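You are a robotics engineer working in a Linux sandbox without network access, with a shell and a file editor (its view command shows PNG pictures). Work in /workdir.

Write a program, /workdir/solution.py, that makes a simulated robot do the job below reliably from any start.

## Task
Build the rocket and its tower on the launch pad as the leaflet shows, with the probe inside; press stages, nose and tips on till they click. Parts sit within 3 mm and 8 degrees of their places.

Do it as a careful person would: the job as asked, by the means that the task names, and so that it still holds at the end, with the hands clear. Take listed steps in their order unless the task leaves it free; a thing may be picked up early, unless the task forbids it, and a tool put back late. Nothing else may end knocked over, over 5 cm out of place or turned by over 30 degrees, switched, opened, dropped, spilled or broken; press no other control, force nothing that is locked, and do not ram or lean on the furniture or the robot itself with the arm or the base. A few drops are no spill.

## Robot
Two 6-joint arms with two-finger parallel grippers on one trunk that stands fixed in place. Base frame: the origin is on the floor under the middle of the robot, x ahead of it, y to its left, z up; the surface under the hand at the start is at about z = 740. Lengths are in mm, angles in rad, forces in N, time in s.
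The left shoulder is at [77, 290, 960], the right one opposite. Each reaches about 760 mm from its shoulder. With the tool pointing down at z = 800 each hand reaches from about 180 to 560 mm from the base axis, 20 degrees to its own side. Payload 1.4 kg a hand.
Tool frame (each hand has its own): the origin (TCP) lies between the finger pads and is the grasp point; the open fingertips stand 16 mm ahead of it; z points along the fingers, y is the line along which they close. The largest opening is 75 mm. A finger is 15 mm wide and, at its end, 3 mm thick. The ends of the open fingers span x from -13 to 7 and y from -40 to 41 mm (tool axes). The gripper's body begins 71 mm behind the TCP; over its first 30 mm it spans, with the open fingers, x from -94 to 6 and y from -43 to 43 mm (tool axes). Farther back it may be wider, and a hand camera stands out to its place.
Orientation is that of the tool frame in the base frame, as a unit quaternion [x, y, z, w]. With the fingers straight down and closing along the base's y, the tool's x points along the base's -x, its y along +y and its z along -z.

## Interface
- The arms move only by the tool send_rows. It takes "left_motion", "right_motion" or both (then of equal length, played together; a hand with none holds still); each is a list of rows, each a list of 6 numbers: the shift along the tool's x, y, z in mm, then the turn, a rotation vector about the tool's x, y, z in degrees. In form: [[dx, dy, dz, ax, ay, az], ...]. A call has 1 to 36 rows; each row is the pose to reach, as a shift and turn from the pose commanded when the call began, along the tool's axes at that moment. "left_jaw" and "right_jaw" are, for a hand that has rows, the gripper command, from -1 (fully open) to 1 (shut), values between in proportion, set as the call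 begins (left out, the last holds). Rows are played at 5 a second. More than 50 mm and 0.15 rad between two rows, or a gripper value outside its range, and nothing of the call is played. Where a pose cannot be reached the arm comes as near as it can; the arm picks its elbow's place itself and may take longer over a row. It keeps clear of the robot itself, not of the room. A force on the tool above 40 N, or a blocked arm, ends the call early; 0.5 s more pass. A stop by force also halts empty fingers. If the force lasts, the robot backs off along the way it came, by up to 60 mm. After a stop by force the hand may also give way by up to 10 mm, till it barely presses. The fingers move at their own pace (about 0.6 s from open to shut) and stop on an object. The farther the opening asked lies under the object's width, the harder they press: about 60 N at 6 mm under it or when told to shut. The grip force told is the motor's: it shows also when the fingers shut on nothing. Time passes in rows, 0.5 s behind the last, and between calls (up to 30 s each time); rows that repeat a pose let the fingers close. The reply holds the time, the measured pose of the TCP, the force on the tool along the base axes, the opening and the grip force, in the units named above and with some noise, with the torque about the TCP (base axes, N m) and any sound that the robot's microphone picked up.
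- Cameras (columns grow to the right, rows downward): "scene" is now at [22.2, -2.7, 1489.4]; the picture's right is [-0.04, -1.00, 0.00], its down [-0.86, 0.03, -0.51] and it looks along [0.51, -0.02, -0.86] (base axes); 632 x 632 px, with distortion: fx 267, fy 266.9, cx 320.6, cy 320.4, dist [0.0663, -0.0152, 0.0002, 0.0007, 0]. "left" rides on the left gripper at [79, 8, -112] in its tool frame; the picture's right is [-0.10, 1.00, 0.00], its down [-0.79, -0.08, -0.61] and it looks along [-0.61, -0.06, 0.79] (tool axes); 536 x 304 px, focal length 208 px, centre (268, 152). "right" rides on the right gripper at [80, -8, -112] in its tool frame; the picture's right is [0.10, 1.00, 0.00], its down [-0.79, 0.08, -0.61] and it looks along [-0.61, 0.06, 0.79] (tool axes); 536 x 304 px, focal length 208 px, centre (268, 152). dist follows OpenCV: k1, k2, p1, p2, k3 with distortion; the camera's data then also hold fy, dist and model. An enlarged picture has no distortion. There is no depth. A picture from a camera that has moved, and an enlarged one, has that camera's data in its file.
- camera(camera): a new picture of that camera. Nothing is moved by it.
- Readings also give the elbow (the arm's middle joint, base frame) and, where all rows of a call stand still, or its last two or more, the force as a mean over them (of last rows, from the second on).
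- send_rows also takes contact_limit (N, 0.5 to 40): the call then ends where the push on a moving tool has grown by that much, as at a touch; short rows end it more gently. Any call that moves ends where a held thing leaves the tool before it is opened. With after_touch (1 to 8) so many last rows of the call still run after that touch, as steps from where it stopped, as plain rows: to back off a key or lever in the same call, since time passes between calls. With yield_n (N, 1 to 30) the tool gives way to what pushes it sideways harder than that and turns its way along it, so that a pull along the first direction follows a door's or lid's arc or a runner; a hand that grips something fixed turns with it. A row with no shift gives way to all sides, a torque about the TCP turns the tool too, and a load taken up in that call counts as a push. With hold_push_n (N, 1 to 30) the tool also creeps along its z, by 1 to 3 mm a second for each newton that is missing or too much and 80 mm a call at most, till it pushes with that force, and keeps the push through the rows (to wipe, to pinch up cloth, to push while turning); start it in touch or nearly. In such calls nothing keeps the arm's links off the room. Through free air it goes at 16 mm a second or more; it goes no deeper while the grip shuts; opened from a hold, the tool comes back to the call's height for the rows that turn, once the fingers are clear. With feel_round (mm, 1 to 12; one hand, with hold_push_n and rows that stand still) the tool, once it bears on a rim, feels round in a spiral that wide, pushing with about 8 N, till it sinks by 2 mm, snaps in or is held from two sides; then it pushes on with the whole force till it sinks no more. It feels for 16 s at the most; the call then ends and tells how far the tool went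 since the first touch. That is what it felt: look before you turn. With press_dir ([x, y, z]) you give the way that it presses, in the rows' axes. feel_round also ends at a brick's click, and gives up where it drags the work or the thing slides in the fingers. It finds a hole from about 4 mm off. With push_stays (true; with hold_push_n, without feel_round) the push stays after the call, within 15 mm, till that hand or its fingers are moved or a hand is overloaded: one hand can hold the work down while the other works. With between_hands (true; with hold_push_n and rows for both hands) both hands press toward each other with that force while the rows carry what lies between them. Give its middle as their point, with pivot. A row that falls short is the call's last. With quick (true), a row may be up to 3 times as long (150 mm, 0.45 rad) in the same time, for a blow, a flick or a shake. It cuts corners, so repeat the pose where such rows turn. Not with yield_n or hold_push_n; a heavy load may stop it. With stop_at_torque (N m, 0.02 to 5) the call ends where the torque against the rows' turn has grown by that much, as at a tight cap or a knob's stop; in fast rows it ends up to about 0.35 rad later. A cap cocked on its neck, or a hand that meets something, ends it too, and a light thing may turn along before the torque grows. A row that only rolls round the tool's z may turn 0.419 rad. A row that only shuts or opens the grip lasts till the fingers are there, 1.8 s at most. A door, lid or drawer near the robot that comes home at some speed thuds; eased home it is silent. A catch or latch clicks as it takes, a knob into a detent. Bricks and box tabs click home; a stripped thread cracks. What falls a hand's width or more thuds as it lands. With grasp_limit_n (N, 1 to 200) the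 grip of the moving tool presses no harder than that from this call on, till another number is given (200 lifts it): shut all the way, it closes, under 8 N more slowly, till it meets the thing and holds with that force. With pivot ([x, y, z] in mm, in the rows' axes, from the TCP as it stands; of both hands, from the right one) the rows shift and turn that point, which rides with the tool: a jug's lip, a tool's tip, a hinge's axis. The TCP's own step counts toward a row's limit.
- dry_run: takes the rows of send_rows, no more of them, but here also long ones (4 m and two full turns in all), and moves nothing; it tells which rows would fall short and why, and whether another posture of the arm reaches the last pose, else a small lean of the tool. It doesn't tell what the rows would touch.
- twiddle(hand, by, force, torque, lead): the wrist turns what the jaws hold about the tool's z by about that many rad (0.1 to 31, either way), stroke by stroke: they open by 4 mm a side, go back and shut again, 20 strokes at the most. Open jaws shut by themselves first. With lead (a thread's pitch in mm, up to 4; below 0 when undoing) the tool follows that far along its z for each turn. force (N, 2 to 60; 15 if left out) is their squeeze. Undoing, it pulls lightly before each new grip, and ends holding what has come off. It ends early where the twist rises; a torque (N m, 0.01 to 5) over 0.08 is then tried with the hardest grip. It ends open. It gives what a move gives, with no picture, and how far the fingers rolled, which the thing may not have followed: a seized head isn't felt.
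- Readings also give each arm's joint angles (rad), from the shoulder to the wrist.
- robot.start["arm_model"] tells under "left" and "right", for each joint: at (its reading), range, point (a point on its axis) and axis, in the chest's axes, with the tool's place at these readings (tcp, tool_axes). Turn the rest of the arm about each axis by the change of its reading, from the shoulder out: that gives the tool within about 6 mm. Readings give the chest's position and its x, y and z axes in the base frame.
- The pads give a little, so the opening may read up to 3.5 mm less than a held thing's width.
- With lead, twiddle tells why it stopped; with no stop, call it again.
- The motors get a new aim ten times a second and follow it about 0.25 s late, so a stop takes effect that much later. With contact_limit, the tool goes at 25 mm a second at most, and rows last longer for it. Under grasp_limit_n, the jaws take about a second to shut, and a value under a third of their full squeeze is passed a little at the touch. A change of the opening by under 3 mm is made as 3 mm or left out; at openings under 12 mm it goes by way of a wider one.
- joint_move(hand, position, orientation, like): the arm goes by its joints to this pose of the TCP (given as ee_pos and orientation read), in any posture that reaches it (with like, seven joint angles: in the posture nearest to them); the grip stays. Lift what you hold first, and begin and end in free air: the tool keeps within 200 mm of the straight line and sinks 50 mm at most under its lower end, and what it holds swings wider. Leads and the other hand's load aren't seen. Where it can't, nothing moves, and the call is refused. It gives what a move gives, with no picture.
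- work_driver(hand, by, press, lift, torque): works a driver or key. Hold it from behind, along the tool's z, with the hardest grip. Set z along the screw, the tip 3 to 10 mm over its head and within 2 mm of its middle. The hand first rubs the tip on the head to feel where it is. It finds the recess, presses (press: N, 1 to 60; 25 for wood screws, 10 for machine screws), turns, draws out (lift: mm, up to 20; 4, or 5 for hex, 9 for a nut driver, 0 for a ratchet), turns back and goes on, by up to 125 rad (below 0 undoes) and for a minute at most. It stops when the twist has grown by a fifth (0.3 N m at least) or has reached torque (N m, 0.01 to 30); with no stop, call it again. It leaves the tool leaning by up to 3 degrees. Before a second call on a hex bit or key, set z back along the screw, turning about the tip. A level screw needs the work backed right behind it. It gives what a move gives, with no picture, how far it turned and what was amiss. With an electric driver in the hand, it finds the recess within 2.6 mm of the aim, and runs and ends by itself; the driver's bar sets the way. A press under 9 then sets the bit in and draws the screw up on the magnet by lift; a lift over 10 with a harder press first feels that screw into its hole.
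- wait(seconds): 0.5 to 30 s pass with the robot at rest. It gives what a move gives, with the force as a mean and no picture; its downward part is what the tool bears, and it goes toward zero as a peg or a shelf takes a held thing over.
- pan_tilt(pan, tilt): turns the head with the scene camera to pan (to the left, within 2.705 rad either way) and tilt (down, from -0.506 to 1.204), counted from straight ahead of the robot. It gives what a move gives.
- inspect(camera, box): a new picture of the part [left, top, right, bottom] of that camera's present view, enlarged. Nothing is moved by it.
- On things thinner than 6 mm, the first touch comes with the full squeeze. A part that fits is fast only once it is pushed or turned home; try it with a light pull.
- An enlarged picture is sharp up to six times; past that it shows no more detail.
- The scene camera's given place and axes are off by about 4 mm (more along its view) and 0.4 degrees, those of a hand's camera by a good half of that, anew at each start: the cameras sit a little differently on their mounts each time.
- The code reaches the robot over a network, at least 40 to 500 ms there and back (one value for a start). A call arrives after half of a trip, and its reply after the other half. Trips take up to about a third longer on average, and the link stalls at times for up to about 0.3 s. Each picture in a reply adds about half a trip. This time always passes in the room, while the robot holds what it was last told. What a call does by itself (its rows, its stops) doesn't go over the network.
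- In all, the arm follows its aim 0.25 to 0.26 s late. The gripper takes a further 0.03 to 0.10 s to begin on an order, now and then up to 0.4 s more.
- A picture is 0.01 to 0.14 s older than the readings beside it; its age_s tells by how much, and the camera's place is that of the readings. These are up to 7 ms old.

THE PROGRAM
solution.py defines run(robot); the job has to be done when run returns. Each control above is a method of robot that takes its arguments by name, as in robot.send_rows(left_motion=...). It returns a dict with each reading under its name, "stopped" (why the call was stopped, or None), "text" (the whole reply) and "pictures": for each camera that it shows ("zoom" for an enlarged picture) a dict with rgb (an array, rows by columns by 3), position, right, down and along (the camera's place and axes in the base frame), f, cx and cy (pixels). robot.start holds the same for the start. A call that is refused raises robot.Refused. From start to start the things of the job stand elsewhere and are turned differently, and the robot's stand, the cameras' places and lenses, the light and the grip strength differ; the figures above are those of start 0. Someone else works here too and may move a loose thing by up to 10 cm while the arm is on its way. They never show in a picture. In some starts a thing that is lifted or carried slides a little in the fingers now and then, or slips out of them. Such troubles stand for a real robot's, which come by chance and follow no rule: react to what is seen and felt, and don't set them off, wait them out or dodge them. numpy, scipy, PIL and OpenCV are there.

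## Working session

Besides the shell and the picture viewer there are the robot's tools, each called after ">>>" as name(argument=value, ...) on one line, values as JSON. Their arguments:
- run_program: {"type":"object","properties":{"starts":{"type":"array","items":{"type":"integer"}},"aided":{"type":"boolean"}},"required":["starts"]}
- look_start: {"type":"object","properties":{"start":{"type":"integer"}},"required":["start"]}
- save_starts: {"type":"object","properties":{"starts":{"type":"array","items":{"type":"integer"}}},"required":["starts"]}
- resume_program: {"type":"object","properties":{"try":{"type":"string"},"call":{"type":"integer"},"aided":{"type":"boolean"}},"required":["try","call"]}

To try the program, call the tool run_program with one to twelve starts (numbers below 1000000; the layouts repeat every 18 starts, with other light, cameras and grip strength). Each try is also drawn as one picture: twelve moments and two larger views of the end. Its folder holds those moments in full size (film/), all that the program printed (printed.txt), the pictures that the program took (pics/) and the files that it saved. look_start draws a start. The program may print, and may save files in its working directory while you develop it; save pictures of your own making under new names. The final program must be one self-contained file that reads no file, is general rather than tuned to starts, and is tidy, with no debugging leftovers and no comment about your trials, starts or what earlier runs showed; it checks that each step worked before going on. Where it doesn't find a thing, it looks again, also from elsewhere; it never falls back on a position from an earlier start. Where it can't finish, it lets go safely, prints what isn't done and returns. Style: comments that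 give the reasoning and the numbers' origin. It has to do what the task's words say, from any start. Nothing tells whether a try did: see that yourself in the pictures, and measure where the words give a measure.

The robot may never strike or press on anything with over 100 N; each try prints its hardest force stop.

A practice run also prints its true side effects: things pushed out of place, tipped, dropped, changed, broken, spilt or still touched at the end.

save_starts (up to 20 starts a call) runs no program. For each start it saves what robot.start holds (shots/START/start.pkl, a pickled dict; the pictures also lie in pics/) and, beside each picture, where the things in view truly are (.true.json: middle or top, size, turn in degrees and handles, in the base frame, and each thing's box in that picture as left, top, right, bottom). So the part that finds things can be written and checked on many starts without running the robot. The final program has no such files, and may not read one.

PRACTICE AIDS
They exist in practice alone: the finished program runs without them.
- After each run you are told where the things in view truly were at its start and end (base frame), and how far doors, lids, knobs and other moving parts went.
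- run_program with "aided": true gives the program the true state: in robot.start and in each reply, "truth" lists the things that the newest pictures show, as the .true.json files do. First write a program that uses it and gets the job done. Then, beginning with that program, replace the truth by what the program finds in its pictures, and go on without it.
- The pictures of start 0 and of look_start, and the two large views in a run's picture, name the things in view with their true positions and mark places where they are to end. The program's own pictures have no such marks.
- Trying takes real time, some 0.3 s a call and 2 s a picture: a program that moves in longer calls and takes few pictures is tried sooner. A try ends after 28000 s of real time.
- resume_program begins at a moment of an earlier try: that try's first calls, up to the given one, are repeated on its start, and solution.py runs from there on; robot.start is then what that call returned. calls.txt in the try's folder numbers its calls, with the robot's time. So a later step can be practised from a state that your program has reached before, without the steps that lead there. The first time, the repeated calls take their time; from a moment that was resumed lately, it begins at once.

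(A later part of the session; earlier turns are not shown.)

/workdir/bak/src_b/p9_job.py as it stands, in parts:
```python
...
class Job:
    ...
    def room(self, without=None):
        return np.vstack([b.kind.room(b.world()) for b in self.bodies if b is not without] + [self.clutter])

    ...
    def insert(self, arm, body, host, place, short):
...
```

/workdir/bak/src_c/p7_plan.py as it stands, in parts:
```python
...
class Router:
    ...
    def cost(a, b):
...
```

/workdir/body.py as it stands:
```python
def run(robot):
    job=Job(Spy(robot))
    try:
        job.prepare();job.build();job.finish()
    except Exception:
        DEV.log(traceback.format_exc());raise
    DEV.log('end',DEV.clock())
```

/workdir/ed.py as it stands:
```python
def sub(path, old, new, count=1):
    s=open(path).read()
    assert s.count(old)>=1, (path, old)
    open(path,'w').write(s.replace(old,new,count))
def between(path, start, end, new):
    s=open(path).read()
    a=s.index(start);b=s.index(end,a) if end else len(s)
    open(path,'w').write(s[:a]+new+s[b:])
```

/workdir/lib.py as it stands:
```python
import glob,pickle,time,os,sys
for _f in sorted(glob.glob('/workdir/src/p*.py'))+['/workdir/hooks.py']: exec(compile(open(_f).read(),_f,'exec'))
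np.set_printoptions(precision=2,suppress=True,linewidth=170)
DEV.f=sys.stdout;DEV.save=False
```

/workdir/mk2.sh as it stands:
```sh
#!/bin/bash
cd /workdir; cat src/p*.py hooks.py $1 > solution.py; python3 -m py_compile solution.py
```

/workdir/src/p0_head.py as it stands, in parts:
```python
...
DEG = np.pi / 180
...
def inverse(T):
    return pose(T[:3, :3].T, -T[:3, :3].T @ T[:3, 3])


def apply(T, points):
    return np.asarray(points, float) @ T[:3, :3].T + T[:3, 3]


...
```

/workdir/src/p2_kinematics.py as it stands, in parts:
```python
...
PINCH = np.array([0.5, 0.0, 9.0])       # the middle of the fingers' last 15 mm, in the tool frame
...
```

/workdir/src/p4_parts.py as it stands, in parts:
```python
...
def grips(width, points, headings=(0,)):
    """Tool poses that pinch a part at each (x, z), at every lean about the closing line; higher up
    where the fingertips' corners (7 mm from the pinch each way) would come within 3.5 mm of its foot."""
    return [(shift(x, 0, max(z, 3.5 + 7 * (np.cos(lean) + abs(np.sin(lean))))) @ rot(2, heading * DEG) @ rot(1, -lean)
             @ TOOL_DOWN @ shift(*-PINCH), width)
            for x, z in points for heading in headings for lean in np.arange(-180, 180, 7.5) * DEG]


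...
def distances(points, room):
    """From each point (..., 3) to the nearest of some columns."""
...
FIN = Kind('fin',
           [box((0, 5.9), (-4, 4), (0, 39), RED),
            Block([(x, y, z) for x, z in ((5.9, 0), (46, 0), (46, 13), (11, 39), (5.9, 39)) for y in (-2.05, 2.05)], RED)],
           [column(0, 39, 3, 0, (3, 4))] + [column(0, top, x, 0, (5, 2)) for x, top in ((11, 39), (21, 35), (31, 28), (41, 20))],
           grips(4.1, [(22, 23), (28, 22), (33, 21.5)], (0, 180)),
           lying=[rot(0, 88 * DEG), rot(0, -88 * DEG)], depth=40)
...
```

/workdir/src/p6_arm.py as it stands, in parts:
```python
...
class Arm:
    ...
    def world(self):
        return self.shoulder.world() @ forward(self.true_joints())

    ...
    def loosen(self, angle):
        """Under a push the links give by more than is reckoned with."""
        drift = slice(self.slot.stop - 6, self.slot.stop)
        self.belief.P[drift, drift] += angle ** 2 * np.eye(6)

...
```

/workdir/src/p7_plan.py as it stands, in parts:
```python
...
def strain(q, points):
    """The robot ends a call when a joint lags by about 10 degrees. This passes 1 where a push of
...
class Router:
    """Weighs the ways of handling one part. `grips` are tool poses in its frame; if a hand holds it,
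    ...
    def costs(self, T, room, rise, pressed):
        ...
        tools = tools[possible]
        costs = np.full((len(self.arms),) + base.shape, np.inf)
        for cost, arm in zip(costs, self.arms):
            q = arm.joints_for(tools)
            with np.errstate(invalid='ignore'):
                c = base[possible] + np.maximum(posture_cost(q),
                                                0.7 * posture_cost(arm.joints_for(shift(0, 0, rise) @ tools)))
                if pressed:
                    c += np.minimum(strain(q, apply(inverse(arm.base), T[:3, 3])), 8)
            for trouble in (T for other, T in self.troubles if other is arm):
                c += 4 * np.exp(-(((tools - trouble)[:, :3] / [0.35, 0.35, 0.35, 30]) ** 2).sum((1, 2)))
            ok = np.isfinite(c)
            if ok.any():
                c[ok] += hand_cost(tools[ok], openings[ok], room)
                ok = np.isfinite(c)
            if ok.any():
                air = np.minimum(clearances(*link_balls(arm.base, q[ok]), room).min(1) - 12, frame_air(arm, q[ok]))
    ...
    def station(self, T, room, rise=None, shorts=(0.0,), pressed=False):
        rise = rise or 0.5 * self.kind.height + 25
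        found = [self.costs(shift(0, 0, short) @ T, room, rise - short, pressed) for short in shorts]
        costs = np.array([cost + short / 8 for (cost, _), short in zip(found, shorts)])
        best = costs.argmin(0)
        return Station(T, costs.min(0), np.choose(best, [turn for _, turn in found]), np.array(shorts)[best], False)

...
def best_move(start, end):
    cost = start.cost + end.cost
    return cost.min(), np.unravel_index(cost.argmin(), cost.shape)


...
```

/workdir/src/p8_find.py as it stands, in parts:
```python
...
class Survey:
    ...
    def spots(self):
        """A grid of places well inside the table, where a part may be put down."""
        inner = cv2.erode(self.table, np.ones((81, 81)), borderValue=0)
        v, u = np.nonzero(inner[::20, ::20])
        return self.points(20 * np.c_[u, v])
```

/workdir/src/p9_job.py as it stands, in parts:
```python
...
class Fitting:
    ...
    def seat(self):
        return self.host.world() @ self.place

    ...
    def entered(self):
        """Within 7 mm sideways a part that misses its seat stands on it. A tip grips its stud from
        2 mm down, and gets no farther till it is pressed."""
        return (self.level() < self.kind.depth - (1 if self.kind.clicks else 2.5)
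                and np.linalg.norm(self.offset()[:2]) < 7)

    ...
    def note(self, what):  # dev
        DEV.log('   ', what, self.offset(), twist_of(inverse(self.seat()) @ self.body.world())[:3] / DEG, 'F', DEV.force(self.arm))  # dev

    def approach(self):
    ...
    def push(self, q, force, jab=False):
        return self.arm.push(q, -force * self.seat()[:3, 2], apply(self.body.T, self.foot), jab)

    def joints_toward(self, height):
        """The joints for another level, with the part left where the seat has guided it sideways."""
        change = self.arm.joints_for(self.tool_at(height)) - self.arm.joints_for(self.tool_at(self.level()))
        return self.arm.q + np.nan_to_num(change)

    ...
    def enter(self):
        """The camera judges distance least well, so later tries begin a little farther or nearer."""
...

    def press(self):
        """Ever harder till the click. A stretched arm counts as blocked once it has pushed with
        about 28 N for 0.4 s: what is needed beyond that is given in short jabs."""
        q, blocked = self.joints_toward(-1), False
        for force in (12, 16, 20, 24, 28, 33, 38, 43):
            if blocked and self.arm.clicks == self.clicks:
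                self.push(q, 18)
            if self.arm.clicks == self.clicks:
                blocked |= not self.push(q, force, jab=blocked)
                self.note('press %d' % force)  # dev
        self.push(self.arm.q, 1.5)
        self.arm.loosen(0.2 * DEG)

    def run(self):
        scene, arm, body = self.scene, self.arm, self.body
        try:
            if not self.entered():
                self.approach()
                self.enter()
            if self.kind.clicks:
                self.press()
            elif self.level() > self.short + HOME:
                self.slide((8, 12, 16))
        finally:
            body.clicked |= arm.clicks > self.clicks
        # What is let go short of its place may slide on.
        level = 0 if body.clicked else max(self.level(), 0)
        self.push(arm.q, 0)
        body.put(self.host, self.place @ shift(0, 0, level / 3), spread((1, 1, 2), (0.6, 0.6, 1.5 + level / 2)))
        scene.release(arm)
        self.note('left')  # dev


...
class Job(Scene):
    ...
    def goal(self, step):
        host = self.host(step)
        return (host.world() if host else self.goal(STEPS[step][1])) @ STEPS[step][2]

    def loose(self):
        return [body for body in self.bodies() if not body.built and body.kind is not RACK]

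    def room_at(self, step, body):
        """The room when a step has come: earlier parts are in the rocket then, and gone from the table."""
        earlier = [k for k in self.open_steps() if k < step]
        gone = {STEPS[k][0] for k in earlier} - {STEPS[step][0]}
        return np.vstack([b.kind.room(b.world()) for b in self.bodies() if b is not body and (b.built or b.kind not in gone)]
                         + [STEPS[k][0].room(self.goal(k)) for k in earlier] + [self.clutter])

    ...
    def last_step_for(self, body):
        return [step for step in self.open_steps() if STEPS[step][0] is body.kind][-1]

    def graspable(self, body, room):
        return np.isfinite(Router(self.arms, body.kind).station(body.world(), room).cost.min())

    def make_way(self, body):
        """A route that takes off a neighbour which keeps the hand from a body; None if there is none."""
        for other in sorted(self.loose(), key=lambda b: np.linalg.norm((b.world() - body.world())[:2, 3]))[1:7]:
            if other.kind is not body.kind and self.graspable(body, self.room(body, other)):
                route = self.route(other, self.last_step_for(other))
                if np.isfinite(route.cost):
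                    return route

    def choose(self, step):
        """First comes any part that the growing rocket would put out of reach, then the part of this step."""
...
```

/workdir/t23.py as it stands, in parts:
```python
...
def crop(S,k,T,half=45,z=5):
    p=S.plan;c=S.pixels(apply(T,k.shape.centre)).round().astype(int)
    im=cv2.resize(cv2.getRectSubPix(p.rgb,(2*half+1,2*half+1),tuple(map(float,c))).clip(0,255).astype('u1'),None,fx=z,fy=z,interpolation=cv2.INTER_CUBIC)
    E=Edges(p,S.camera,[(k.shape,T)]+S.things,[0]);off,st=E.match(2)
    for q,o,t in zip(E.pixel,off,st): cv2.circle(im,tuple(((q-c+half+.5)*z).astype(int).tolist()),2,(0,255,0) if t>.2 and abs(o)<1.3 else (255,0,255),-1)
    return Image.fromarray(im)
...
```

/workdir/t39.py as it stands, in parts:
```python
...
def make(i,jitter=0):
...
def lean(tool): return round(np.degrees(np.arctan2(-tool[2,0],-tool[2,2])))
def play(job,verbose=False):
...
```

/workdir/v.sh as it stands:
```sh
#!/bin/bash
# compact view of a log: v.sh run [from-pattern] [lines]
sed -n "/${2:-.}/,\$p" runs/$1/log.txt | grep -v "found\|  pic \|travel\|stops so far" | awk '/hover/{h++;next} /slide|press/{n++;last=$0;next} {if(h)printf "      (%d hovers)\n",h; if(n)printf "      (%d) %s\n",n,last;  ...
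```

```bash
cd /workdir && kill -- -$(cat /tmp/bash_jobs.1000/8489744a26b3/pid); export OMP_NUM_THREADS=1; cat > tmp/prof.py <<'E'
import sys;sys.path.insert(0,'/workdir')
from t39 import *
import cProfile,pstats
job=make(int(sys.argv[1]))
pr=cProfile.Profile();pr.enable();t=time.time()
r=job.choose(0)
pr.disable();print(time.time()-t,r.body.kind.name,r.cost,r.target.seat)
pstats.Stats(pr).sort_stats('cumtime').print_stats(14)
for b in job.loose(): print(b.kind.name,job.graspable(b,job.room_at(job.last_step_for(b),b)),end='; ')
E
timeout 250 python3 tmp/prof.py 0 | cut -c1-150 | tail -24
```

```text
1.3006114959716797 booster 6.950154541791187 False
         57836 function calls (57557 primitive calls) in 1.301 seconds

   Ordered by: cumulative time
   List reduced from 148 to 14 due to restriction <14>

   ncalls  tottime  percall  cumtime  percall filename:lineno(function)
        1    0.000    0.000    1.301    1.301 /workdir/src/p9_job.py:247(choose)
       28    0.001    0.000    1.273    0.045 /workdir/src/p7_plan.py:105(station)
       28    0.020    0.001    1.271    0.045 /workdir/src/p7_plan.py:74(costs)
       86    0.068    0.001    1.032    0.012 /workdir/src/p7_plan.py:26(clearances)
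       46    0.005    0.000    1.028    0.022 /workdir/src/p7_plan.py:55(hand_cost)
      476    0.785    0.002    0.911    0.002 /workdir/src/p4_parts.py:22(distances)
       16    0.000    0.000    0.676    0.042 /workdir/src/p9_job.py:236(graspable)
        2    0.000    0.000    0.608    0.304 /workdir/src/p9_job.py:210(route)
        1    0.000    0.000    0.594    0.594 /workdir/src/p9_job.py:239(make_way)
        1    0.001    0.001    0.464    0.464 /workdir/src/p7_plan.py:121(between)
     1901    0.211    0.000    0.211    0.000 {method 'reduce' of 'numpy.ufunc' objects}
      985    0.001    0.000    0.160    0.000 {method 'min' of 'numpy.ndarray' objects}
        2    0.000    0.000    0.114    0.057 /workdir/src/p7_plan.py:112(seat)


fin True; fin True; fin True; fin True; tail True; booster True; booster True; booster True; booster True; tip True; tip True; tip True; tip True; low
```

```bash
cd /workdir && export OMP_NUM_THREADS=1; cat > tmp/prof.py <<'E'
import sys;sys.path.insert(0,'/workdir')
from t39 import *
import faulthandler;faulthandler.dump_traceback_later(100,exit=True)
job=make(int(sys.argv[1]));t=time.time();old=job.choose
def ch(step):
    r=old(step);print('%d:%s/%.0f'%(step,r and r.body.kind.name,time.time()-t),end=' ',flush=True);return r
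job.choose=ch
print(play(job))
E
(timeout 120 python3 tmp/prof.py 0 > tmp/o0 2>&1 & timeout 120 python3 tmp/prof.py 9 > tmp/o9 2>&1; wait); cut -c1-900 tmp/o0 tmp/o9
```

```text
0:booster/1 0:tower arm/4 0:tail/5 1:fin/5 2:fin/6 3:fin/7 4:fin/8 4:fin/9 5:booster/9 6:booster/10 7:booster/11 8:booster/12 9:tower/18 9:probe/35 9:tower arm/52 9:None/70 ['0:boosr 7R45>45@429,-620', '0:towem 12R45>45@389,179', '4:finn 8R15>15@469,-240', '9:tower 7L30>30@429,539', '9:probe 8L30>30@569,219', '9:towem 10L23>23@429,239', 'STUCK tip']
0:tail/1 1:fin/2 2:fin/2 3:fin/3 4:fin/4 4:fin/5 5:booster/6 6:booster/7 7:booster/8 8:booster/8 9:tower arm/17 9:tower arm/25 9:tower arm/33 9:tower arm/42 9:tower arm/50 9:tower arm/58 9:tower arm/66 9:tower arm/74 9:tower arm/82 9:tower arm/90 9:tower arm/98 Timeout (0:01:40)!
Thread 0x00007fd8f0935780 (most recent call first):
  File "/workdir/src/p2_kinematics.py", line 39 in backward
  File "/workdir/src/p6_arm.py", line 76 in joints_for
  File "/workdir/src/p7_plan.py", line 87 in costs
  File "/workdir/src/p7_plan.py", line 107 in station
  File "/workdir/src/p7_plan.py", line 132 in between
  File "/workdir/src/p9_job.py", line 221 in route
  File "/workdir/src/p9_job.py", line 243 in make_way
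  File "/workdir/src/p9_job.py", line 263 in choose
  File "/workdir/tmp/prof.py", line 6 in ch
  File "/workdir/t39.py", line 16 in play
  File "/workdir/tmp/prof.py", line 8 in <module>
```

```bash
cd /workdir && export OMP_NUM_THREADS=1; python3 - <<'E'
from ed import *
sub('src/p7_plan.py',"c += np.minimum(strain(","c += np.fmin(strain(")
sub('src/p9_job.py','''        for other in sorted(self.loose(), key=lambda b: np.linalg.norm((b.world() - body.world())[:2, 3]))[1:7]:
''','''        if self.graspable(body, self.room(body)):
            return None
        for other in sorted(self.loose(), key=lambda b: np.linalg.norm((b.world() - body.world())[:2, 3]))[1:7]:
''')
E
(timeout 500 python3 t39.py 0 1 2 3 4 5 6 7 8 > tmp/o0 2>&1 & timeout 500 python3 t39.py 9 10 11 12 13 14 15 16 17 > tmp/o9 2>&1; wait); cut -c1-400 tmp/o0 tmp/o9
```

```text
0 17s 0:boosr 7R45>45@429,-620; 0:towem 12R45>45@389,179; 4:finn 8R15>15@469,-240; 17:nosee 23L17>163@422,466; 17:nosee 9L-22>83
1 19s 1:finn 9R0>0@429,-620; 4:finn 8L0>0@249,99; 17:nosee 19L53>53@362,-273; 17:nosee 8R-22>83
2 13s 2:finn 6R45>45 s18; 3:finn 8R-15>-15; 4:finn 8R15>15@429,-540; 17:nosee 13L-15>90; 19:towem 13R38>38@429,199
3 17s 4:finn 7R15>15@429,-560; 17:nosee 13L-24>90; 19:towem 9R38>37(wrong)
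4 5s 4:boosr 8L30>30@529,399; STUCK fin
5 17s 4:finn 7L23>23@349,99; 12:tipp 15R-26>83; 13:lowek 7L45>45; 17:nosee 14R-25>90; 19:towem 11R38>38(wrong)
6 19s 4:finn 8L15>15@429,459; 17:nosee 19R51>51@422,-295; 17:nosee 10R-24>90; 19:towem 9R23>23@329,-120
7 15s 17:nosee 15L52>-52
8 12s 4:finn 8L8>7@329,159; 17:nosee 18L30>-180@422,486; 17:nosee 9L-15>90
9 10s 3:finn 6L45>45 s18; 4:finn 8L15>15@349,619; 17:nosee 9L-22>83
10 14s 17:nosee 9L-24>90; 19:towem 9R23>23@329,-120
11 17s 2:finn 9R23>23@349,99; 3:finn 8L23>23@349,99; 4:finn 7R23>23@349,99; 17:nosee 16L38>38@422,326; 17:nosee 9L-15>90; 19:towem 21R38>38@369,119*
12 13s 4:finn 7R15>15@429,-160; 17:nosee 10L-24>90; 19:towem 9R30>30@329,159
13 20s 2:finn 9R23>23@349,-100; 3:finn 9L23>23@349,-100; 4:finn 7L23>23@349,-100; 17:nosee 19L47>178@382,-103; 17:nosee 10R-24>90; 19:towem 13R30>30@369,-80
14 12s 4:finn 7R15>15@289,-160; 17:nosee 10L-14>90; 19:towem 9R30>30@329,-140
15 15s 2:finn 7R45>45 s18; 3:finn 8L22>23@349,139; 4:finn 8R15>15@429,-420; 12:tipp 9R53>53; 17:nosee 16R-33>82
16 20s 4:finn 8L7>7@429,479; 17:nosee 9L-14>90; 19:towem 8R30>30(wrong)
17 13s 0:nosee 20L45>45@329,-160; 2:finn 9L-15>-15; 3:finn 7L45>45 s18; 4:finn 8R15>15@429,-420; 17:nosee 9R-15>90; 19:towem 13R23>23@429,-160
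```

```bash
cd /workdir && export OMP_NUM_THREADS=1; python3 - <<'E'
from ed import *
F='src/p9_job.py'
between(F,"    def press(self):","    def run(self):",'''    def press(self, regripped):
        """Ever harder till the click. A stretched arm counts as blocked once it has pushed with about 28 N
        for 0.4 s: what is needed beyond that is given in short jabs. A hand that lies nearly level is
        blocked by half as much: it only sets the part on, to be taken again from above."""
        arm, q, blocked = self.arm, self.joints_toward(-1), False
        most = 28 / strain(arm.q[None], apply(inverse(arm.base), self.seat()[:3, 3]))[0] ** 0.25
        for force in (12, 16, 20, 24, 28, 33, 38, 43) if regripped or most > 18 else (0.75 * most,):
            if blocked and arm.clicks == self.clicks:
                self.push(q, min(18, 0.75 * most))
            if arm.clicks == self.clicks:
                blocked |= not self.push(q, force, jab=blocked)
                self.note('press %d' % force)  # dev
        self.push(arm.q, 1.5)
        arm.loosen(0.2 * DEG)

''')
sub(F,'''            if not self.entered():
                self.approach()
                self.enter()
            if self.kind.clicks:
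                self.press()
''','''            if not (regripped := self.entered()):
                self.approach()
                self.enter()
            if self.kind.clicks:
                self.press(regripped)
''')
E
cat > tmp/d.py <<'E'
import sys;sys.path.insert(0,'/workdir')
from t39 import *
np.set_printoptions(precision=2,suppress=True,linewidth=190)
job=make(4);print(play(job,True))
b=[b for b in job.loose() if b.kind is FIN][0];room=job.room(b);R=Router(job.arms,FIN)
s=R.station(b.world(),room);print([(a,g,round(s.cost[a,g],1),lean(FIN.grips[g]),apply(FIN.grips[g],PINCH)) for a,g in zip(*np.nonzero(np.isfinite(s.cost)))])
sts=R.between(job.spots,np.vstack([room,job.room_at(4,b)]),[]);e=R.seat(job.goal(4),job.room_at(4,b));print(len(sts),e.cost.min(),[best_move(s,x)[0] for x in sts if best_move(s,x)[0]<99][:5])
E
timeout 200 python3 tmp/d.py
```

```text
['0:taill 0R23>23', '1:finn 4R0>0', '2:finn 2R0>0', '3:finn 3R0>0', '4:boosr 8L30>30@529,399', 'STUCK fin']
[(np.int64(1), np.int64(16), np.float64(2.8), -23, array([22.,  0., 23.])), (np.int64(1), np.int64(17), np.float64(1.8), -15, array([22.,  0., 23.])), (np.int64(1), np.int64(18), np.float64(1.4), -7, array([22.,  0., 23.])), (np.int64(1), np.int64(19), np.float64(1.4), 0, array([22.,  0., 23.])), (np.int64(1), np.int64(64), np.float64(3.1), -23, array([28.,  0., 22.])), (np.int64(1), np.int64(65), np.float64(2.0), -15, array([28.,  0., 22.])), (np.int64(1), np.int64(66), np.float64(1.6), -7, array([28.,  0., 22.])), (np.int64(1), np.int64(67), np.float64(1.6), 0, array([28.,  0., 22.])), (np.int64(1), np.int64(118), np.float64(3.3), -23, array([33. ,  0. , 21.5])), (np.int64(1), np.int64(119), np.float64(2.2), -15, array([33. ,  0. , 21.5])), (np.int64(1), np.int64(120), np.float64(1.7), -7, array([33.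 ,  0. , 21.5])), (np.int64(1), np.int64(121), np.float64(1.7), 0, array([33. ,  0. , 21.5]))]
137 0.48862655045854014 []
```

```bash
cd /workdir && export OMP_NUM_THREADS=1; cat >> tmp/d.py <<'E'
print(sorted({(tuple(x.T[:2,3].round().astype(int).tolist())) for x in sts}));print([(b.kind.name,b.world()[:2,3].round()) for b in job.loose()])
print(np.unique(job.spots[:,1].round())[[0,-1]],np.unique(job.spots[:,0].round())[[0,-1]])
E
timeout 200 python3 tmp/d.py | tail -3
```

```text
[(330, 480), (390, 400), (410, 219), (429, 500), (590, 160), (630, 260), (690, 139)]
[('fin', array([ 209., -189.])), ('booster', array([ 407., -583.])), ('booster', array([ 480., -263.])), ('booster', array([ 247., -370.])), ('booster', array([530., 400.])), ('tip', array([ 483., -471.])), ('tip', array([ 487., -383.])), ('tip', array([ 305., -439.])), ('tip', array([ 327., -280.])), ('lower tank', array([382., 113.])), ('collar', array([304., 286.])), ('upper tank', array([294., 158.])), ('probe', array([502., 257.])), ('nose', array([306.,  17.])), ('tower', array([485.,  76.])), ('tower arm', array([ 426., -285.]))]
[-641.  500.] [230. 810.]
```

```bash
cd /workdir && export OMP_NUM_THREADS=1; python3 - <<'E'
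from ed import *
between('src/p7_plan.py','''        """Stations at the freest of the spots''','''                for rest in [np.eye(4)] + lying:''','''        """Stations at the freest of the spots before each arm and between the arms, at all turns;
        with the part lying too, if it does so now."""
        air = np.minimum(distances(spots, room), 110)
        air[air < self.kind.shape.radius * 0.5 + 25] = -np.inf
        stations = []
        for y in 3 * (0, 280, -280):
            merit = air - 0.2 * np.linalg.norm(spots[:, :2] - (400, y), axis=1)
            if np.isfinite(merit.max()):
                spot = spots[merit.argmax()]
                air[np.linalg.norm(spots - spot, axis=1) < 100] = -np.inf
''')
E
(timeout 500 python3 t39.py 0 1 2 3 4 5 6 7 8 > tmp/o0 2>&1 & timeout 500 python3 t39.py 9 10 11 12 13 14 15 16 17 > tmp/o9 2>&1; wait); cut -c1-400 tmp/o0 tmp/o9 | sed 's/[0-9]:finn [789][LR][0-9]*>[0-9]*@[-0-9,]*; //g'; ./mk2.sh body.py
```

```text
0 18s 0:boosr 7R38>38@469,-240; 0:towem 12R45>45@389,179; 17:nosee 23L17>163@336,112; 17:nosee 9R-15>90
1 18s 17:nosee 19L53>53@362,-253; 17:nosee 8R-22>83
2 15s 2:finn 6R45>45 s18; 3:finn 8R-15>-15; 17:nosee 13L-15>90; 19:towem 13R30>30@409,179
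3 20s 17:nosee 13L-24>90; 19:towem 9R38>37(wrong)
4 13s 4:boosr 7R23>23@389,-380; 17:nosee 9L-15>90
5 23s 12:tipp 15R-26>83; 13:lowek 7L45>45; 17:nosee 14R-25>90; 19:towem 11R38>38(wrong)
6 23s 17:nosee 19R51>51@356,-125; 17:nosee 10R-24>90; 19:towem 9R23>23@349,-100
7 19s 17:nosee 15L52>-52
8 15s 17:nosee 17L30>-180@269,-248; 17:nosee 8R-22>82
9 10s 3:finn 6L45>45 s18; 17:nosee 9L-22>83
10 14s 17:nosee 9L-24>90; 19:towem 9R23>23@329,-100
11 19s 17:nosee 16L38>38@395,403; 17:nosee 9L-15>90; 19:towem 21R38>38@409,-280*
12 14s 17:nosee 10L-24>90; 19:towem 9R30>30@329,139
13 23s 17:nosee 19L47>178@422,-163; 17:nosee 10R-24>90; 19:towem 13R30>30@349,-60
14 14s 17:nosee 10L-14>90; 19:towem 9R30>30@349,-120
15 16s 2:finn 7R45>45 s18; 12:tipp 9R53>53; 17:nosee 16R-33>82
16 19s 17:nosee 9L-14>90; 19:towem 8R30>30(wrong)
17 14s 0:nosee 20L45>45@329,-160; 2:finn 9L-15>-15; 3:finn 7L45>45 s18; 17:nosee 9R-15>90; 19:towem 13R23>23@389,-120
```

>>> run_program(starts=[0,2,5,7], aided=true)

```text
start 0: the program ran to its end; ended at 569 s after 347 calls; force stops 0; side effects: none; picture: runs/026_start0/film.png
truly, at the start (base frame, mm): rocket tail middle [321.0, 264.0, 774.0], turned -50.0 degrees; rocket fin middle [381.0, 17.0, 766.0], turned -15.0 degrees; rocket fin middle [372.0, -18.0, 766.0], turned -15.0 degrees; rocket fin middle [363.0, -53.0, 766.0], turned -15.0 degrees; rocket fin middle [354.0, -88.0, 766.0], turned -15.0 degrees; space probe middle [571.0, 192.0, 755.0], turned 36.0 degrees; side booster middle [638.0, -51.0, 777.0], turned 109.0 degrees; side booster middle [394.0, -323.0, 777.0], turned -126.0 degrees; side booster middle [360.0, -242.0, 777.0], turned 161.0 degrees; side booster middle [346.0, -148.0, 777.0], turned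 -145.0 degrees; launch tower middle [558.0, 149.0, 817.0], turned -85.0 degrees; tower arm middle [683.0, 4.0, 746.0], turned 11.0 degrees; lower tank middle [483.0, 416.0, 767.0], turned 57.0 degrees; tapered collar middle [440.0, 100.0, 755.0], turned -103.0 degrees; upper tank middle [342.0, 87.0, 759.0], turned -152.0 degrees; nose cone middle [682.0, 130.0, 758.0], turned -60.0 degrees
truly, at the end (base frame, mm): rocket tail middle [510.0, -69.0, 787.0], turned 0.0 degrees; rocket fin middle [510.0, -33.0, 791.0], turned 90.0 degrees; rocket fin middle [547.0, -70.0, 791.0], turned 0.0 degrees; rocket fin middle [510.0, -106.0, 792.0], turned -90.0 degrees; rocket fin middle [381.0, -116.0, 751.0], turned -63.0 degrees; space probe middle [571.0, 192.0, 755.0], turned 36.0 degrees; side booster middle [470.0, -241.0, 777.0], turned 108.0 degrees; side booster middle [394.0, -323.0, 777.0], turned -126.0 degrees; side booster middle [360.0, -242.0, 777.0], turned 161.0 degrees; side booster middle [346.0, -148.0, 777.0], turned -145.0 degrees; launch tower middle [528.0, 298.0, 817.0], turned -90.0 degrees; tower arm middle [560.0, 128.0, 746.0], turned 15.0 degrees; lower tank middle [483.0, 416.0, 767.0], turned 57.0 degrees; tapered collar middle [440.0, 100.0, 755.0], turned -103.0 degrees; upper tank middle [342.0, 87.0, 759.0], turned -152.0 degrees; nose cone middle [682.0, 130.0, 758.0], turned -60.0 degrees
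Setback: the tower arm is not where it was
Setback: the fin has slid in the fingers
Setback: the fin is not where it was let go
Setback: no way is found to fit the fin
Setback: no way is found to fit the fin
Setback: no way is found to fit the fin
Setback: no way is found to fit the fin
Setback: no way is found to fit the fin
Setback: no way is found to fit the fin
Setback: no way is found to fit the fin
Setback: no way is found to fit the fin
Setback: no way is found to fit the fin
Setback: no way is found to fit the fin
Not done: fin, booster, booster, booster, booster, tip, tip, tip, tip, lower tank, collar, upper tank, probe, nose, tower, tower arm

start 2: the program ran to its end; ended at 3008 s after 1448 calls; force stops 0; side effects: none; picture: runs/026_start2/film.png
truly, at the start (base frame, mm): rocket tail middle [414.0, 274.0, 774.0], turned -117.0 degrees; rocket fin middle [388.0, 50.0, 766.0], turned 5.0 degrees; rocket fin middle [391.0, 14.0, 766.0], turned 5.0 degrees; rocket fin middle [395.0, -22.0, 766.0], turned 5.0 degrees; rocket fin middle [398.0, -58.0, 766.0], turned 5.0 degrees; space probe middle [571.0, 379.0, 755.0], turned -130.0 degrees; side booster middle [442.0, 187.0, 777.0], turned -172.0 degrees; side booster middle [478.0, -358.0, 777.0], turned -128.0 degrees; side booster middle [629.0, -155.0, 777.0], turned 139.0 degrees; side booster middle [439.0, -185.0, 777.0], turned 38.0 degrees; launch tower middle [604.0, 164.0, 817.0], turned -110.0 degrees; tower arm middle [514.0, -181.0, 746.0], turned -143.0 degrees; lower tank middle [579.0, 248.0, 767.0], turned 119.0 degrees; tapered collar middle [372.0, 355.0, 755.0], turned 100.0 degrees; upper tank middle [373.0, 174.0, 759.0], turned 162.0 degrees; nose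 cone middle [629.0, 362.0, 758.0], turned -114.0 degrees
truly, at the end (base frame, mm): rocket tail middle [560.0, -19.0, 787.0], turned -88.0 degrees; rocket fin middle [559.0, 17.0, 791.0], turned 92.0 degrees; rocket fin middle [596.0, -18.0, 791.0], turned 2.0 degrees; rocket fin middle [524.0, -20.0, 791.0], turned -178.0 degrees; rocket fin middle [561.0, -55.0, 791.0], turned -88.0 degrees; side booster middle [527.0, 14.0, 790.0], turned 164.0 degrees; side booster middle [594.0, 14.0, 790.0], turned -76.0 degrees; side booster middle [527.0, -52.0, 790.0], turned 158.0 degrees; side booster middle [594.0, -52.0, 790.0], turned 37.0 degrees; launch tower middle [566.0, 71.0, 831.0], turned -90.0 degrees; tower arm middle [600.0, 71.0, 896.0], turned 0.0 degrees; lower tank middle [560.0, -19.0, 840.0], turned 168.0 degrees; tapered collar middle [560.0, -19.0, 874.0], turned 103.0 degrees; upper tank middle [560.0, -19.0, 899.0], turned 138.0 degrees; nose cone middle [560.0, -19.0, 939.0], turned 86.0 degrees; booster tip middle [593.0, 14.0, 834.0], turned 102.0 degrees
Setback: the fin does not come over its seat
Setback: the left arm did not get where it was sent
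Setback: the left arm did not get where it was sent
Setback: the left arm did not get where it was sent
Setback: the left arm was stopped on its way
Setback: the left arm was stopped on its way
Setback: the left arm did not get where it was sent
Setback: the left arm did not get where it was sent
Setback: the tower arm is not between the fingers
Setback: the tower arm is not between the fingers
Setback: the tower arm is not between the fingers
Setback: the tower arm is not between the fingers
Setback: the tower arm is not between the fingers
Setback: the tower arm is not where it was let go
Setback: no way is found to fit the tower arm
Setback: no way is found to fit the tower arm
Setback: no way is found to fit the tower arm
Setback: no way is found to fit the tower arm
Setback: no way is found to fit the tower arm
Setback: no way is found to fit the tower arm
Setback: no way is found to fit the tower arm
Setback: no way is found to fit the tower arm
Not done: tower arm

start 5: the program ran to its end; ended at 2158 s after 1192 calls; force stops 0; side effects: none; picture: runs/026_start5/film.png
truly, at the start (base frame, mm): rocket tail middle [683.0, -109.0, 774.0], turned 178.0 degrees; rocket fin middle [381.0, -34.0, 766.0], turned 0.0 degrees; rocket fin middle [381.0, -70.0, 766.0], turned 0.0 degrees; rocket fin middle [381.0, -106.0, 766.0], turned 0.0 degrees; rocket fin middle [381.0, -142.0, 766.0], turned 0.0 degrees; space probe middle [452.0, 137.0, 755.0], turned -102.0 degrees; side booster middle [430.0, -370.0, 777.0], turned -134.0 degrees; side booster middle [411.0, -434.0, 777.0], turned 132.0 degrees; side booster middle [647.0, -247.0, 777.0], turned -112.0 degrees; launch tower middle [631.0, 95.0, 817.0], turned -73.0 degrees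; tower arm middle [495.0, -320.0, 746.0], turned -7.0 degrees; lower tank middle [568.0, 262.0, 767.0], turned 72.0 degrees; tapered collar middle [555.0, 60.0, 755.0], turned 1.0 degrees; upper tank middle [458.0, 57.0, 759.0], turned 10.0 degrees; nose cone middle [398.0, 223.0, 758.0], turned -156.0 degrees; booster tip middle [409.0, -253.0, 754.0], turned -68.0 degrees
truly, at the end (base frame, mm): rocket tail middle [560.0, -119.0, 787.0], turned 90.0 degrees; rocket fin middle [596.0, -119.0, 791.0], turned 0.0 degrees; rocket fin middle [560.0, -83.0, 791.0], turned 90.0 degrees; rocket fin middle [524.0, -119.0, 791.0], turned 180.0 degrees; rocket fin middle [560.0, -155.0, 791.0], turned -90.0 degrees; side booster middle [593.0, -86.0, 790.0], turned -53.0 degrees; side booster middle [593.0, -152.0, 790.0], turned 130.0 degrees; side booster middle [527.0, -152.0, 790.0], turned 58.0 degrees; side booster middle [527.0, -86.0, 790.0], turned -154.0 degrees; launch tower middle [566.0, -29.0, 831.0], turned -90.0 degrees; tower arm middle [600.0, -30.0, 896.0], turned 0.0 degrees; lower tank middle [560.0, -119.0, 840.0], turned 35.0 degrees; tapered collar middle [560.0, -119.0, 874.0], turned -49.0 degrees; upper tank middle [560.0, -119.0, 899.0], turned -34.0 degrees; nose cone middle [560.0, -119.0, 939.0], turned 142.0 degrees; booster tip middle [527.0, -152.0, 833.0], turned 1.0 degrees
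Setback: the tail does not show in the hand
Setback: the right arm did not get where it was sent
Setback: the tail has been laid down unseen
Setback: the tail is not between the fingers
Setback: the tail does not go in
Setback: the tip is not where it was
Setback: the tip is not where it was
Setback: the probe is not where it was
Setback: the tower is not as it was left
Setback: the left arm was stopped on its way
Setback: the tower arm does not show in the hand
Setback: the tower arm has been laid down unseen
Setback: the tower arm does not show in the hand
Setback: the left arm did not get where it was sent
Setback: the tower arm is not where it was let go
Setback: no way is found to fit the tower arm
Setback: no way is found to fit the tower arm
Setback: no way is found to fit the tower arm
Setback: no way is found to fit the tower arm
Setback: no way is found to fit the tower arm
Not done: tower arm

start 7: the program ran to its end; ended at 1420 s after 741 calls; force stops 0; side effects: none; picture: runs/026_start7/film.png
truly, at the start (base frame, mm): rocket tail middle [307.0, 127.0, 774.0], turned -125.0 degrees; rocket fin middle [214.0, 12.0, 766.0], turned 34.0 degrees; rocket fin middle [234.0, -18.0, 766.0], turned 34.0 degrees; rocket fin middle [254.0, -48.0, 766.0], turned 34.0 degrees; rocket fin middle [273.0, -78.0, 766.0], turned 34.0 degrees; space probe middle [534.0, 118.0, 755.0], turned 82.0 degrees; side booster middle [363.0, -201.0, 777.0], turned -5.0 degrees; side booster middle [453.0, -246.0, 777.0], turned 166.0 degrees; side booster middle [206.0, -229.0, 777.0], turned 85.0 degrees; side booster middle [524.0, -148.0, 777.0], turned 32.0 degrees; launch tower middle [484.0, 162.0, 817.0], turned -116.0 degrees; tower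 arm middle [525.0, -350.0, 746.0], turned -115.0 degrees; lower tank middle [401.0, 115.0, 767.0], turned 74.0 degrees; tapered collar middle [520.0, 283.0, 755.0], turned -177.0 degrees; upper tank middle [261.0, 321.0, 759.0], turned 170.0 degrees; nose cone middle [535.0, -54.0, 758.0], turned 98.0 degrees
truly, at the end (base frame, mm): rocket tail middle [410.0, -69.0, 787.0], turned -180.0 degrees; rocket fin middle [374.0, -69.0, 791.0], turned -180.0 degrees; rocket fin middle [410.0, -105.0, 791.0], turned -90.0 degrees; rocket fin middle [410.0, -33.0, 791.0], turned 90.0 degrees; rocket fin middle [447.0, -69.0, 791.0], turned 0.0 degrees; side booster middle [377.0, -35.0, 790.0], turned 14.0 degrees; side booster middle [443.0, -102.0, 790.0], turned 124.0 degrees; side booster middle [377.0, -102.0, 790.0], turned -156.0 degrees; side booster middle [444.0, -36.0, 790.0], turned 79.0 degrees; launch tower middle [410.0, 19.0, 830.0], turned 179.0 degrees; tower arm middle [409.0, -10.0, 898.0], turned -91.0 degrees; lower tank middle [410.0, -69.0, 840.0], turned 32.0 degrees; tapered collar middle [410.0, -69.0, 874.0], turned 143.0 degrees; upper tank middle [410.0, -69.0, 899.0], turned 34.0 degrees; nose cone middle [410.0, -69.0, 939.0], turned 169.0 degrees; booster tip middle [444.0, -36.0, 833.0], turned 116.0 degrees
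Setback: the left arm was stopped on its way
The rocket and its tower are built.
```

```bash
cd /workdir; ls runs/026_start7/film | tail -4; python3 - <<'E'
from PIL import Image
im=Image.open('/workdir/runs/026_start7/film.png');print(im.size)
w,h=im.size;im.crop((0,int(h*.55),w,h)).resize((1100,int(1100*h*.45/w))).save('/workdir/tmp/a.png')
E
./v.sh 026_start7 "step 16 pick" 40
```

```text
08_893s.png
09_1046s.png
10_1222s.png
11_1420s.png
(1280, 1000)
== step 16 pick probe left cost 4.1 lean 30 at [533. 108. 768.] seat short 0 t 1449 call 608
== step 16 deliver probe left cost 1.56 lean 29 at [405. -72. 938.] seat short 0 t 1461 call 616
 (7 hovers)
 landed [-0.05 0.76 5.2 ] [0.24 1.27 3.38] F [-1.2, 1.8, -0.9]
 (1) slide 4 [0.6 1.18 0.38] [0.26 1.21 3.44] F [-0.2, -0.2, 3.4]
 slid [ 0.58 -0.28 0.75] [0.15 1.13 3.29] F [-0.5, 1.0, 2.0]
 left [-0.26 -0.11 0.46] [-0.11 -0.3 -0.03] F [-0.7, -0.8, 0.0]
== step 17 pick nose right cost 13.1 lean -14 at [534. -75. 770.] seat short 0 t 1511 call 635
== step 17 deliver nose right cost 6.93 lean 88 at [401. -72. 923.] seat short 0 t 1539 call 651
 22]
 (10 hovers)
 landed [-0.25 -0.81 2.05] [-0.47 0.38 -0.78] F [1.0, 0.4, -1.0]
 (1) slide 4 [-1.08 0.59 -0.18] [-0.44 0.48 -0.53] F [0.0, 0.8, 3.6]
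 slid [-0.05 -0.36 1.2 ] [ 0.21 0.3 -0.87] F [1.0, 1.0, 0.8]
 (6) press 33 [ -2.11 3.17 -13.67] [0.35 0.63 1.26] F [-1.1, -0.7, 26.2]
 !! heard: snap
 (1) press 38 [ -3.23 4.02 -15.61] [-0.66 1.09 2.03] F [-0.9, -1.0, 31.1]
 left [0.11 0.33 0.02] [ 0.03 -0.11 -0.02] F [1.3, 1.6, -1.3]
== step 18 pick tower left cost 0.2 lean 30 at [483. 158. 850.] seat short 0 t 1667 call 681
== step 18 deliver tower left cost 0.17 lean 30 at [410. 20. 863.] seat short 0 t 1680 call 689
 (8 hovers)
 landed [-1.04 -0.48 11.96] [ 0.15 0.39 -1.46] F [1.4, 0.2, 0.8]
 (2) slide 4 [-0.72 -0.83 0.68] [ 0.05 0.29 -1.49] F [0.5, -0.5, 6.4]
 slid [-0.3 -1.3 0.75] [-0. 0.25 -1.5 ] F [0.9, -0.1, 2.2]
 left [-0.13 0.03 0.41] [-0.2 0.07 -0.63] F [3.3, -2.1, 1.5]
== step 19 pick tower arm right cost 1.36 lean 22 at [ 519. -359. 761.] seat short 0 t 1736 call 709
== step 19 deliver tower arm right cost 0.66 lean 23 at [409. -14. 914.] seat short 0 t 1752 call 718
 (9 hovers)
 landed [ 0.32 -1.07 8.71] [-0.19 -1.37 0.52] F [-1.4, -0.8, -0.7]
 (2) slide 4 [ 2.88 -0.74 -0.02] [-0.3 -1.7 0.41] F [0.4, -0.7, 2.4]
 slid [ 1.5 -1.04 1.1 ] [-0.04 -1.71 0.52] F [0.1, 0.9, 1.3]
 left [ 0.15 -0.41 0.21] [-0.05 0.03 -0.14] F [0.2, 0.3, 0.7]
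end 1803
```

View /workdir/tmp/a.png

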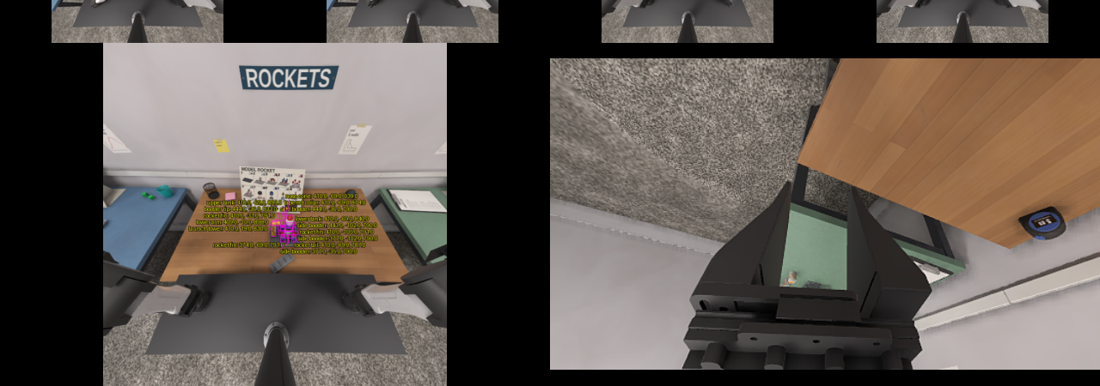

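```bash
cd /workdir && ./v.sh 026_start2 "step 17 pick" 200 | grep -v "landed\|slid \|(.*) slide\|hovers" | head -52; echo; grep -n "SETBACK" runs/026_start2/log.txt | head -4; grep -n "step 0 pick" runs/026_start2/log.txt
```

```text
== step 17 pick nose left cost 12.57 lean -16 at [624. 372. 770.] seat short 0 t 1775 call 782
== step 17 deliver nose left cost 8.45 lean 92 at [559. -13. 925.] seat short 0 t 1788 call 791
 (4) press 24 [-4.11 -0.85 -8.61] [-0.95 -1.17 -0.48] F [-0.1, -0.5, 21.5]
 !! heard: snap
 !! stopped in row 6 (left hand): the arm was blocked; the commanded pose is now the measured one
 (1) press 28 [-2.83 -1.41 0.44] [-1.32 -2.01 -0.24] F [0.4, -0.6, 1.6]
 left [-0.05 -0.01 -0.15] [ 0.06 -0.01 -0. ] F [-1.9, -0.7, 1.5]
== step 18 pick tower left cost 0.57 lean 38 at [597. 164. 849.] seat short 0 t 1892 call 822
== step 18 deliver tower left cost 0.37 lean 38 at [552. 68. 861.] seat short 0 t 1902 call 830
 left [ 0.07 -0.06 -0.91] [ 0.06 0.74 -0.76] F [-3.4, 2.0, 0.4]
== step 19 pick tower arm right cost 12.46 lean 15 at [ 532. -168. 761.] table short 0.0 t 1962 call 854
== step 19 deliver tower arm right cost 11.83 lean 16 at [ 391. -183. 760.] table short 0.0 t 1980 call 862
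 put down [-0.11 -0.35 -0.08 0.91 -0.77 0.4 ] [-1.8, -1.1, 2.8]
== step 19 pick tower arm left cost 4.53 lean 53 at [ 399. -199. 759.] seat short 0 t 1998 call 871
!! SETBACK the tower arm is not between the fingers
== step 19 pick tower arm left cost 6.47 lean 53 at [ 386. -176. 759.] seat short 0 t 2036 call 893
!! SETBACK the tower arm is not between the fingers
== step 19 pick tower arm left cost 7.61 lean 52 at [ 409. -216. 759.] seat short 0 t 2064 call 913
!! SETBACK the tower arm is not between the fingers
== step 19 pick tower arm left cost 10.88 lean 52 at [ 386. -176. 759.] seat short 0 t 2092 call 932
!! SETBACK the tower arm is not between the fingers
== step 19 pick tower arm left cost 11.99 lean 53 at [ 409. -216. 759.] seat short 0 t 2101 call 940
!! SETBACK the tower arm is not between the fingers
== step 19 pick tower arm left cost 11.38 lean 30 at [ 387. -179. 761.] seat short 0 t 2111 call 946
== step 19 deliver tower arm left cost 9.9 lean 30 at [555. 68. 913.] seat short 0 t 2123 call 954
!! SETBACK the tower arm is not where it was let go
end 3198

256:!! SETBACK the fin does not come over its seat
979:!! SETBACK the left arm did not get where it was sent
995:!! SETBACK the left arm did not get where it was sent
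1011:!! SETBACK the left arm did not get where it was sent
48:== step 0 pick tail left cost 0.58 lean 30 at [410. 272. 786.] seat short 0 t 95 call 28
```

```bash
cd /workdir && ./v.sh 026_start0 "step 4 pick" 24; grep -A12 "fin has slid" runs/026_start0/log.txt | grep -v travel | cut -c1-150 | head -0; grep -n "slid fin\|found fin\|found tower" runs/026_start0/log.txt | cut -c1-140
```

```text
== step 4 pick fin left cost 7.42 lean 23 at [352. -87. 778.] table short 0.0 t 394 call 237
 slid fin 0.74 0.94 [-0.16 -4.89 -0.51 1.19 0.3 1.89]
== step 4 deliver fin left cost 6.93 lean 18 at [364. 200. 767.] table short 0.0 t 410 call 247
 put down [ 0.11 -0.11 -0.04 0.9 -0.11 5.22] [-0.1, 1.2, 8.7]
== step 4 pick fin right cost 0.64 lean 37 at [359. 178. 769.] seat short 0 t 424 call 256
== step 4 deliver fin right cost 0.27 lean 37 at [457. -68. 801.] seat short 0 t 441 call 267
 (4 hovers)
 slid fin 0.71 0.88 [-0.21 0.78 0.14 -1.72 -0.24 1.2 ]
 (12 hovers)
!! SETBACK the fin has slid in the fingers
 slid fin 0.76 0.99 [-0.13 -0.3 0.1 0.44 -0.08 -1.11]
== step 4 deliver fin right cost 0.29 lean 36 at [454. -68. 802.] seat short 0 t 467 call 288
 (7 hovers)
 landed [ 0.02 -0.05 38.24] [ 0.05 -0.45 0.32] F [0.4, 1.4, -0.1]
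 (5) slide 11 [ 1.79 -1.82 34.53] [-0.46 -0.12 0.71] F [-4.8, -2.7, 16.9]
 slid [-0.86 -1.09 37.34] [-0.48 0.69 0.52] F [-1.1, 0.0, 2.6]
 (4) slide 16 [ 1.68 -0.89 33.12] [-0.83 1.04 0.86] F [-4.4, -2.0, 21.7]
 slid [-1.93 -1.29 37.3 ] [-1.01 2.18 0.69] F [-0.5, 0.4, 4.6]
!! SETBACK the fin is not where it was let go
end 564
11:  found tower [559.65 148.78 740.  ] 1.0 was -
18:  found tower arm [658.72  -0.58 740.  ] 1.0 was -
101:  found tower arm [613.04 -74.85 740.  ] 1.0 was [657.69  -1.16 740.  ]
223:    slid fin 0.02 0.84 [ 0.03 -0.25 -0.3  -0.13  0.72  0.89]
327:    slid fin 0.74 0.94 [-0.16 -4.89 -0.51  1.19  0.3   1.89]
369:    slid fin 0.71 0.88 [-0.21  0.78  0.14 -1.72 -0.24  1.2 ]
394:    slid fin 0.76 0.99 [-0.13 -0.3   0.1   0.44 -0.08 -1.11]
474:  found fin [360.66 -99.24 744.  ] 0.03 was -
```

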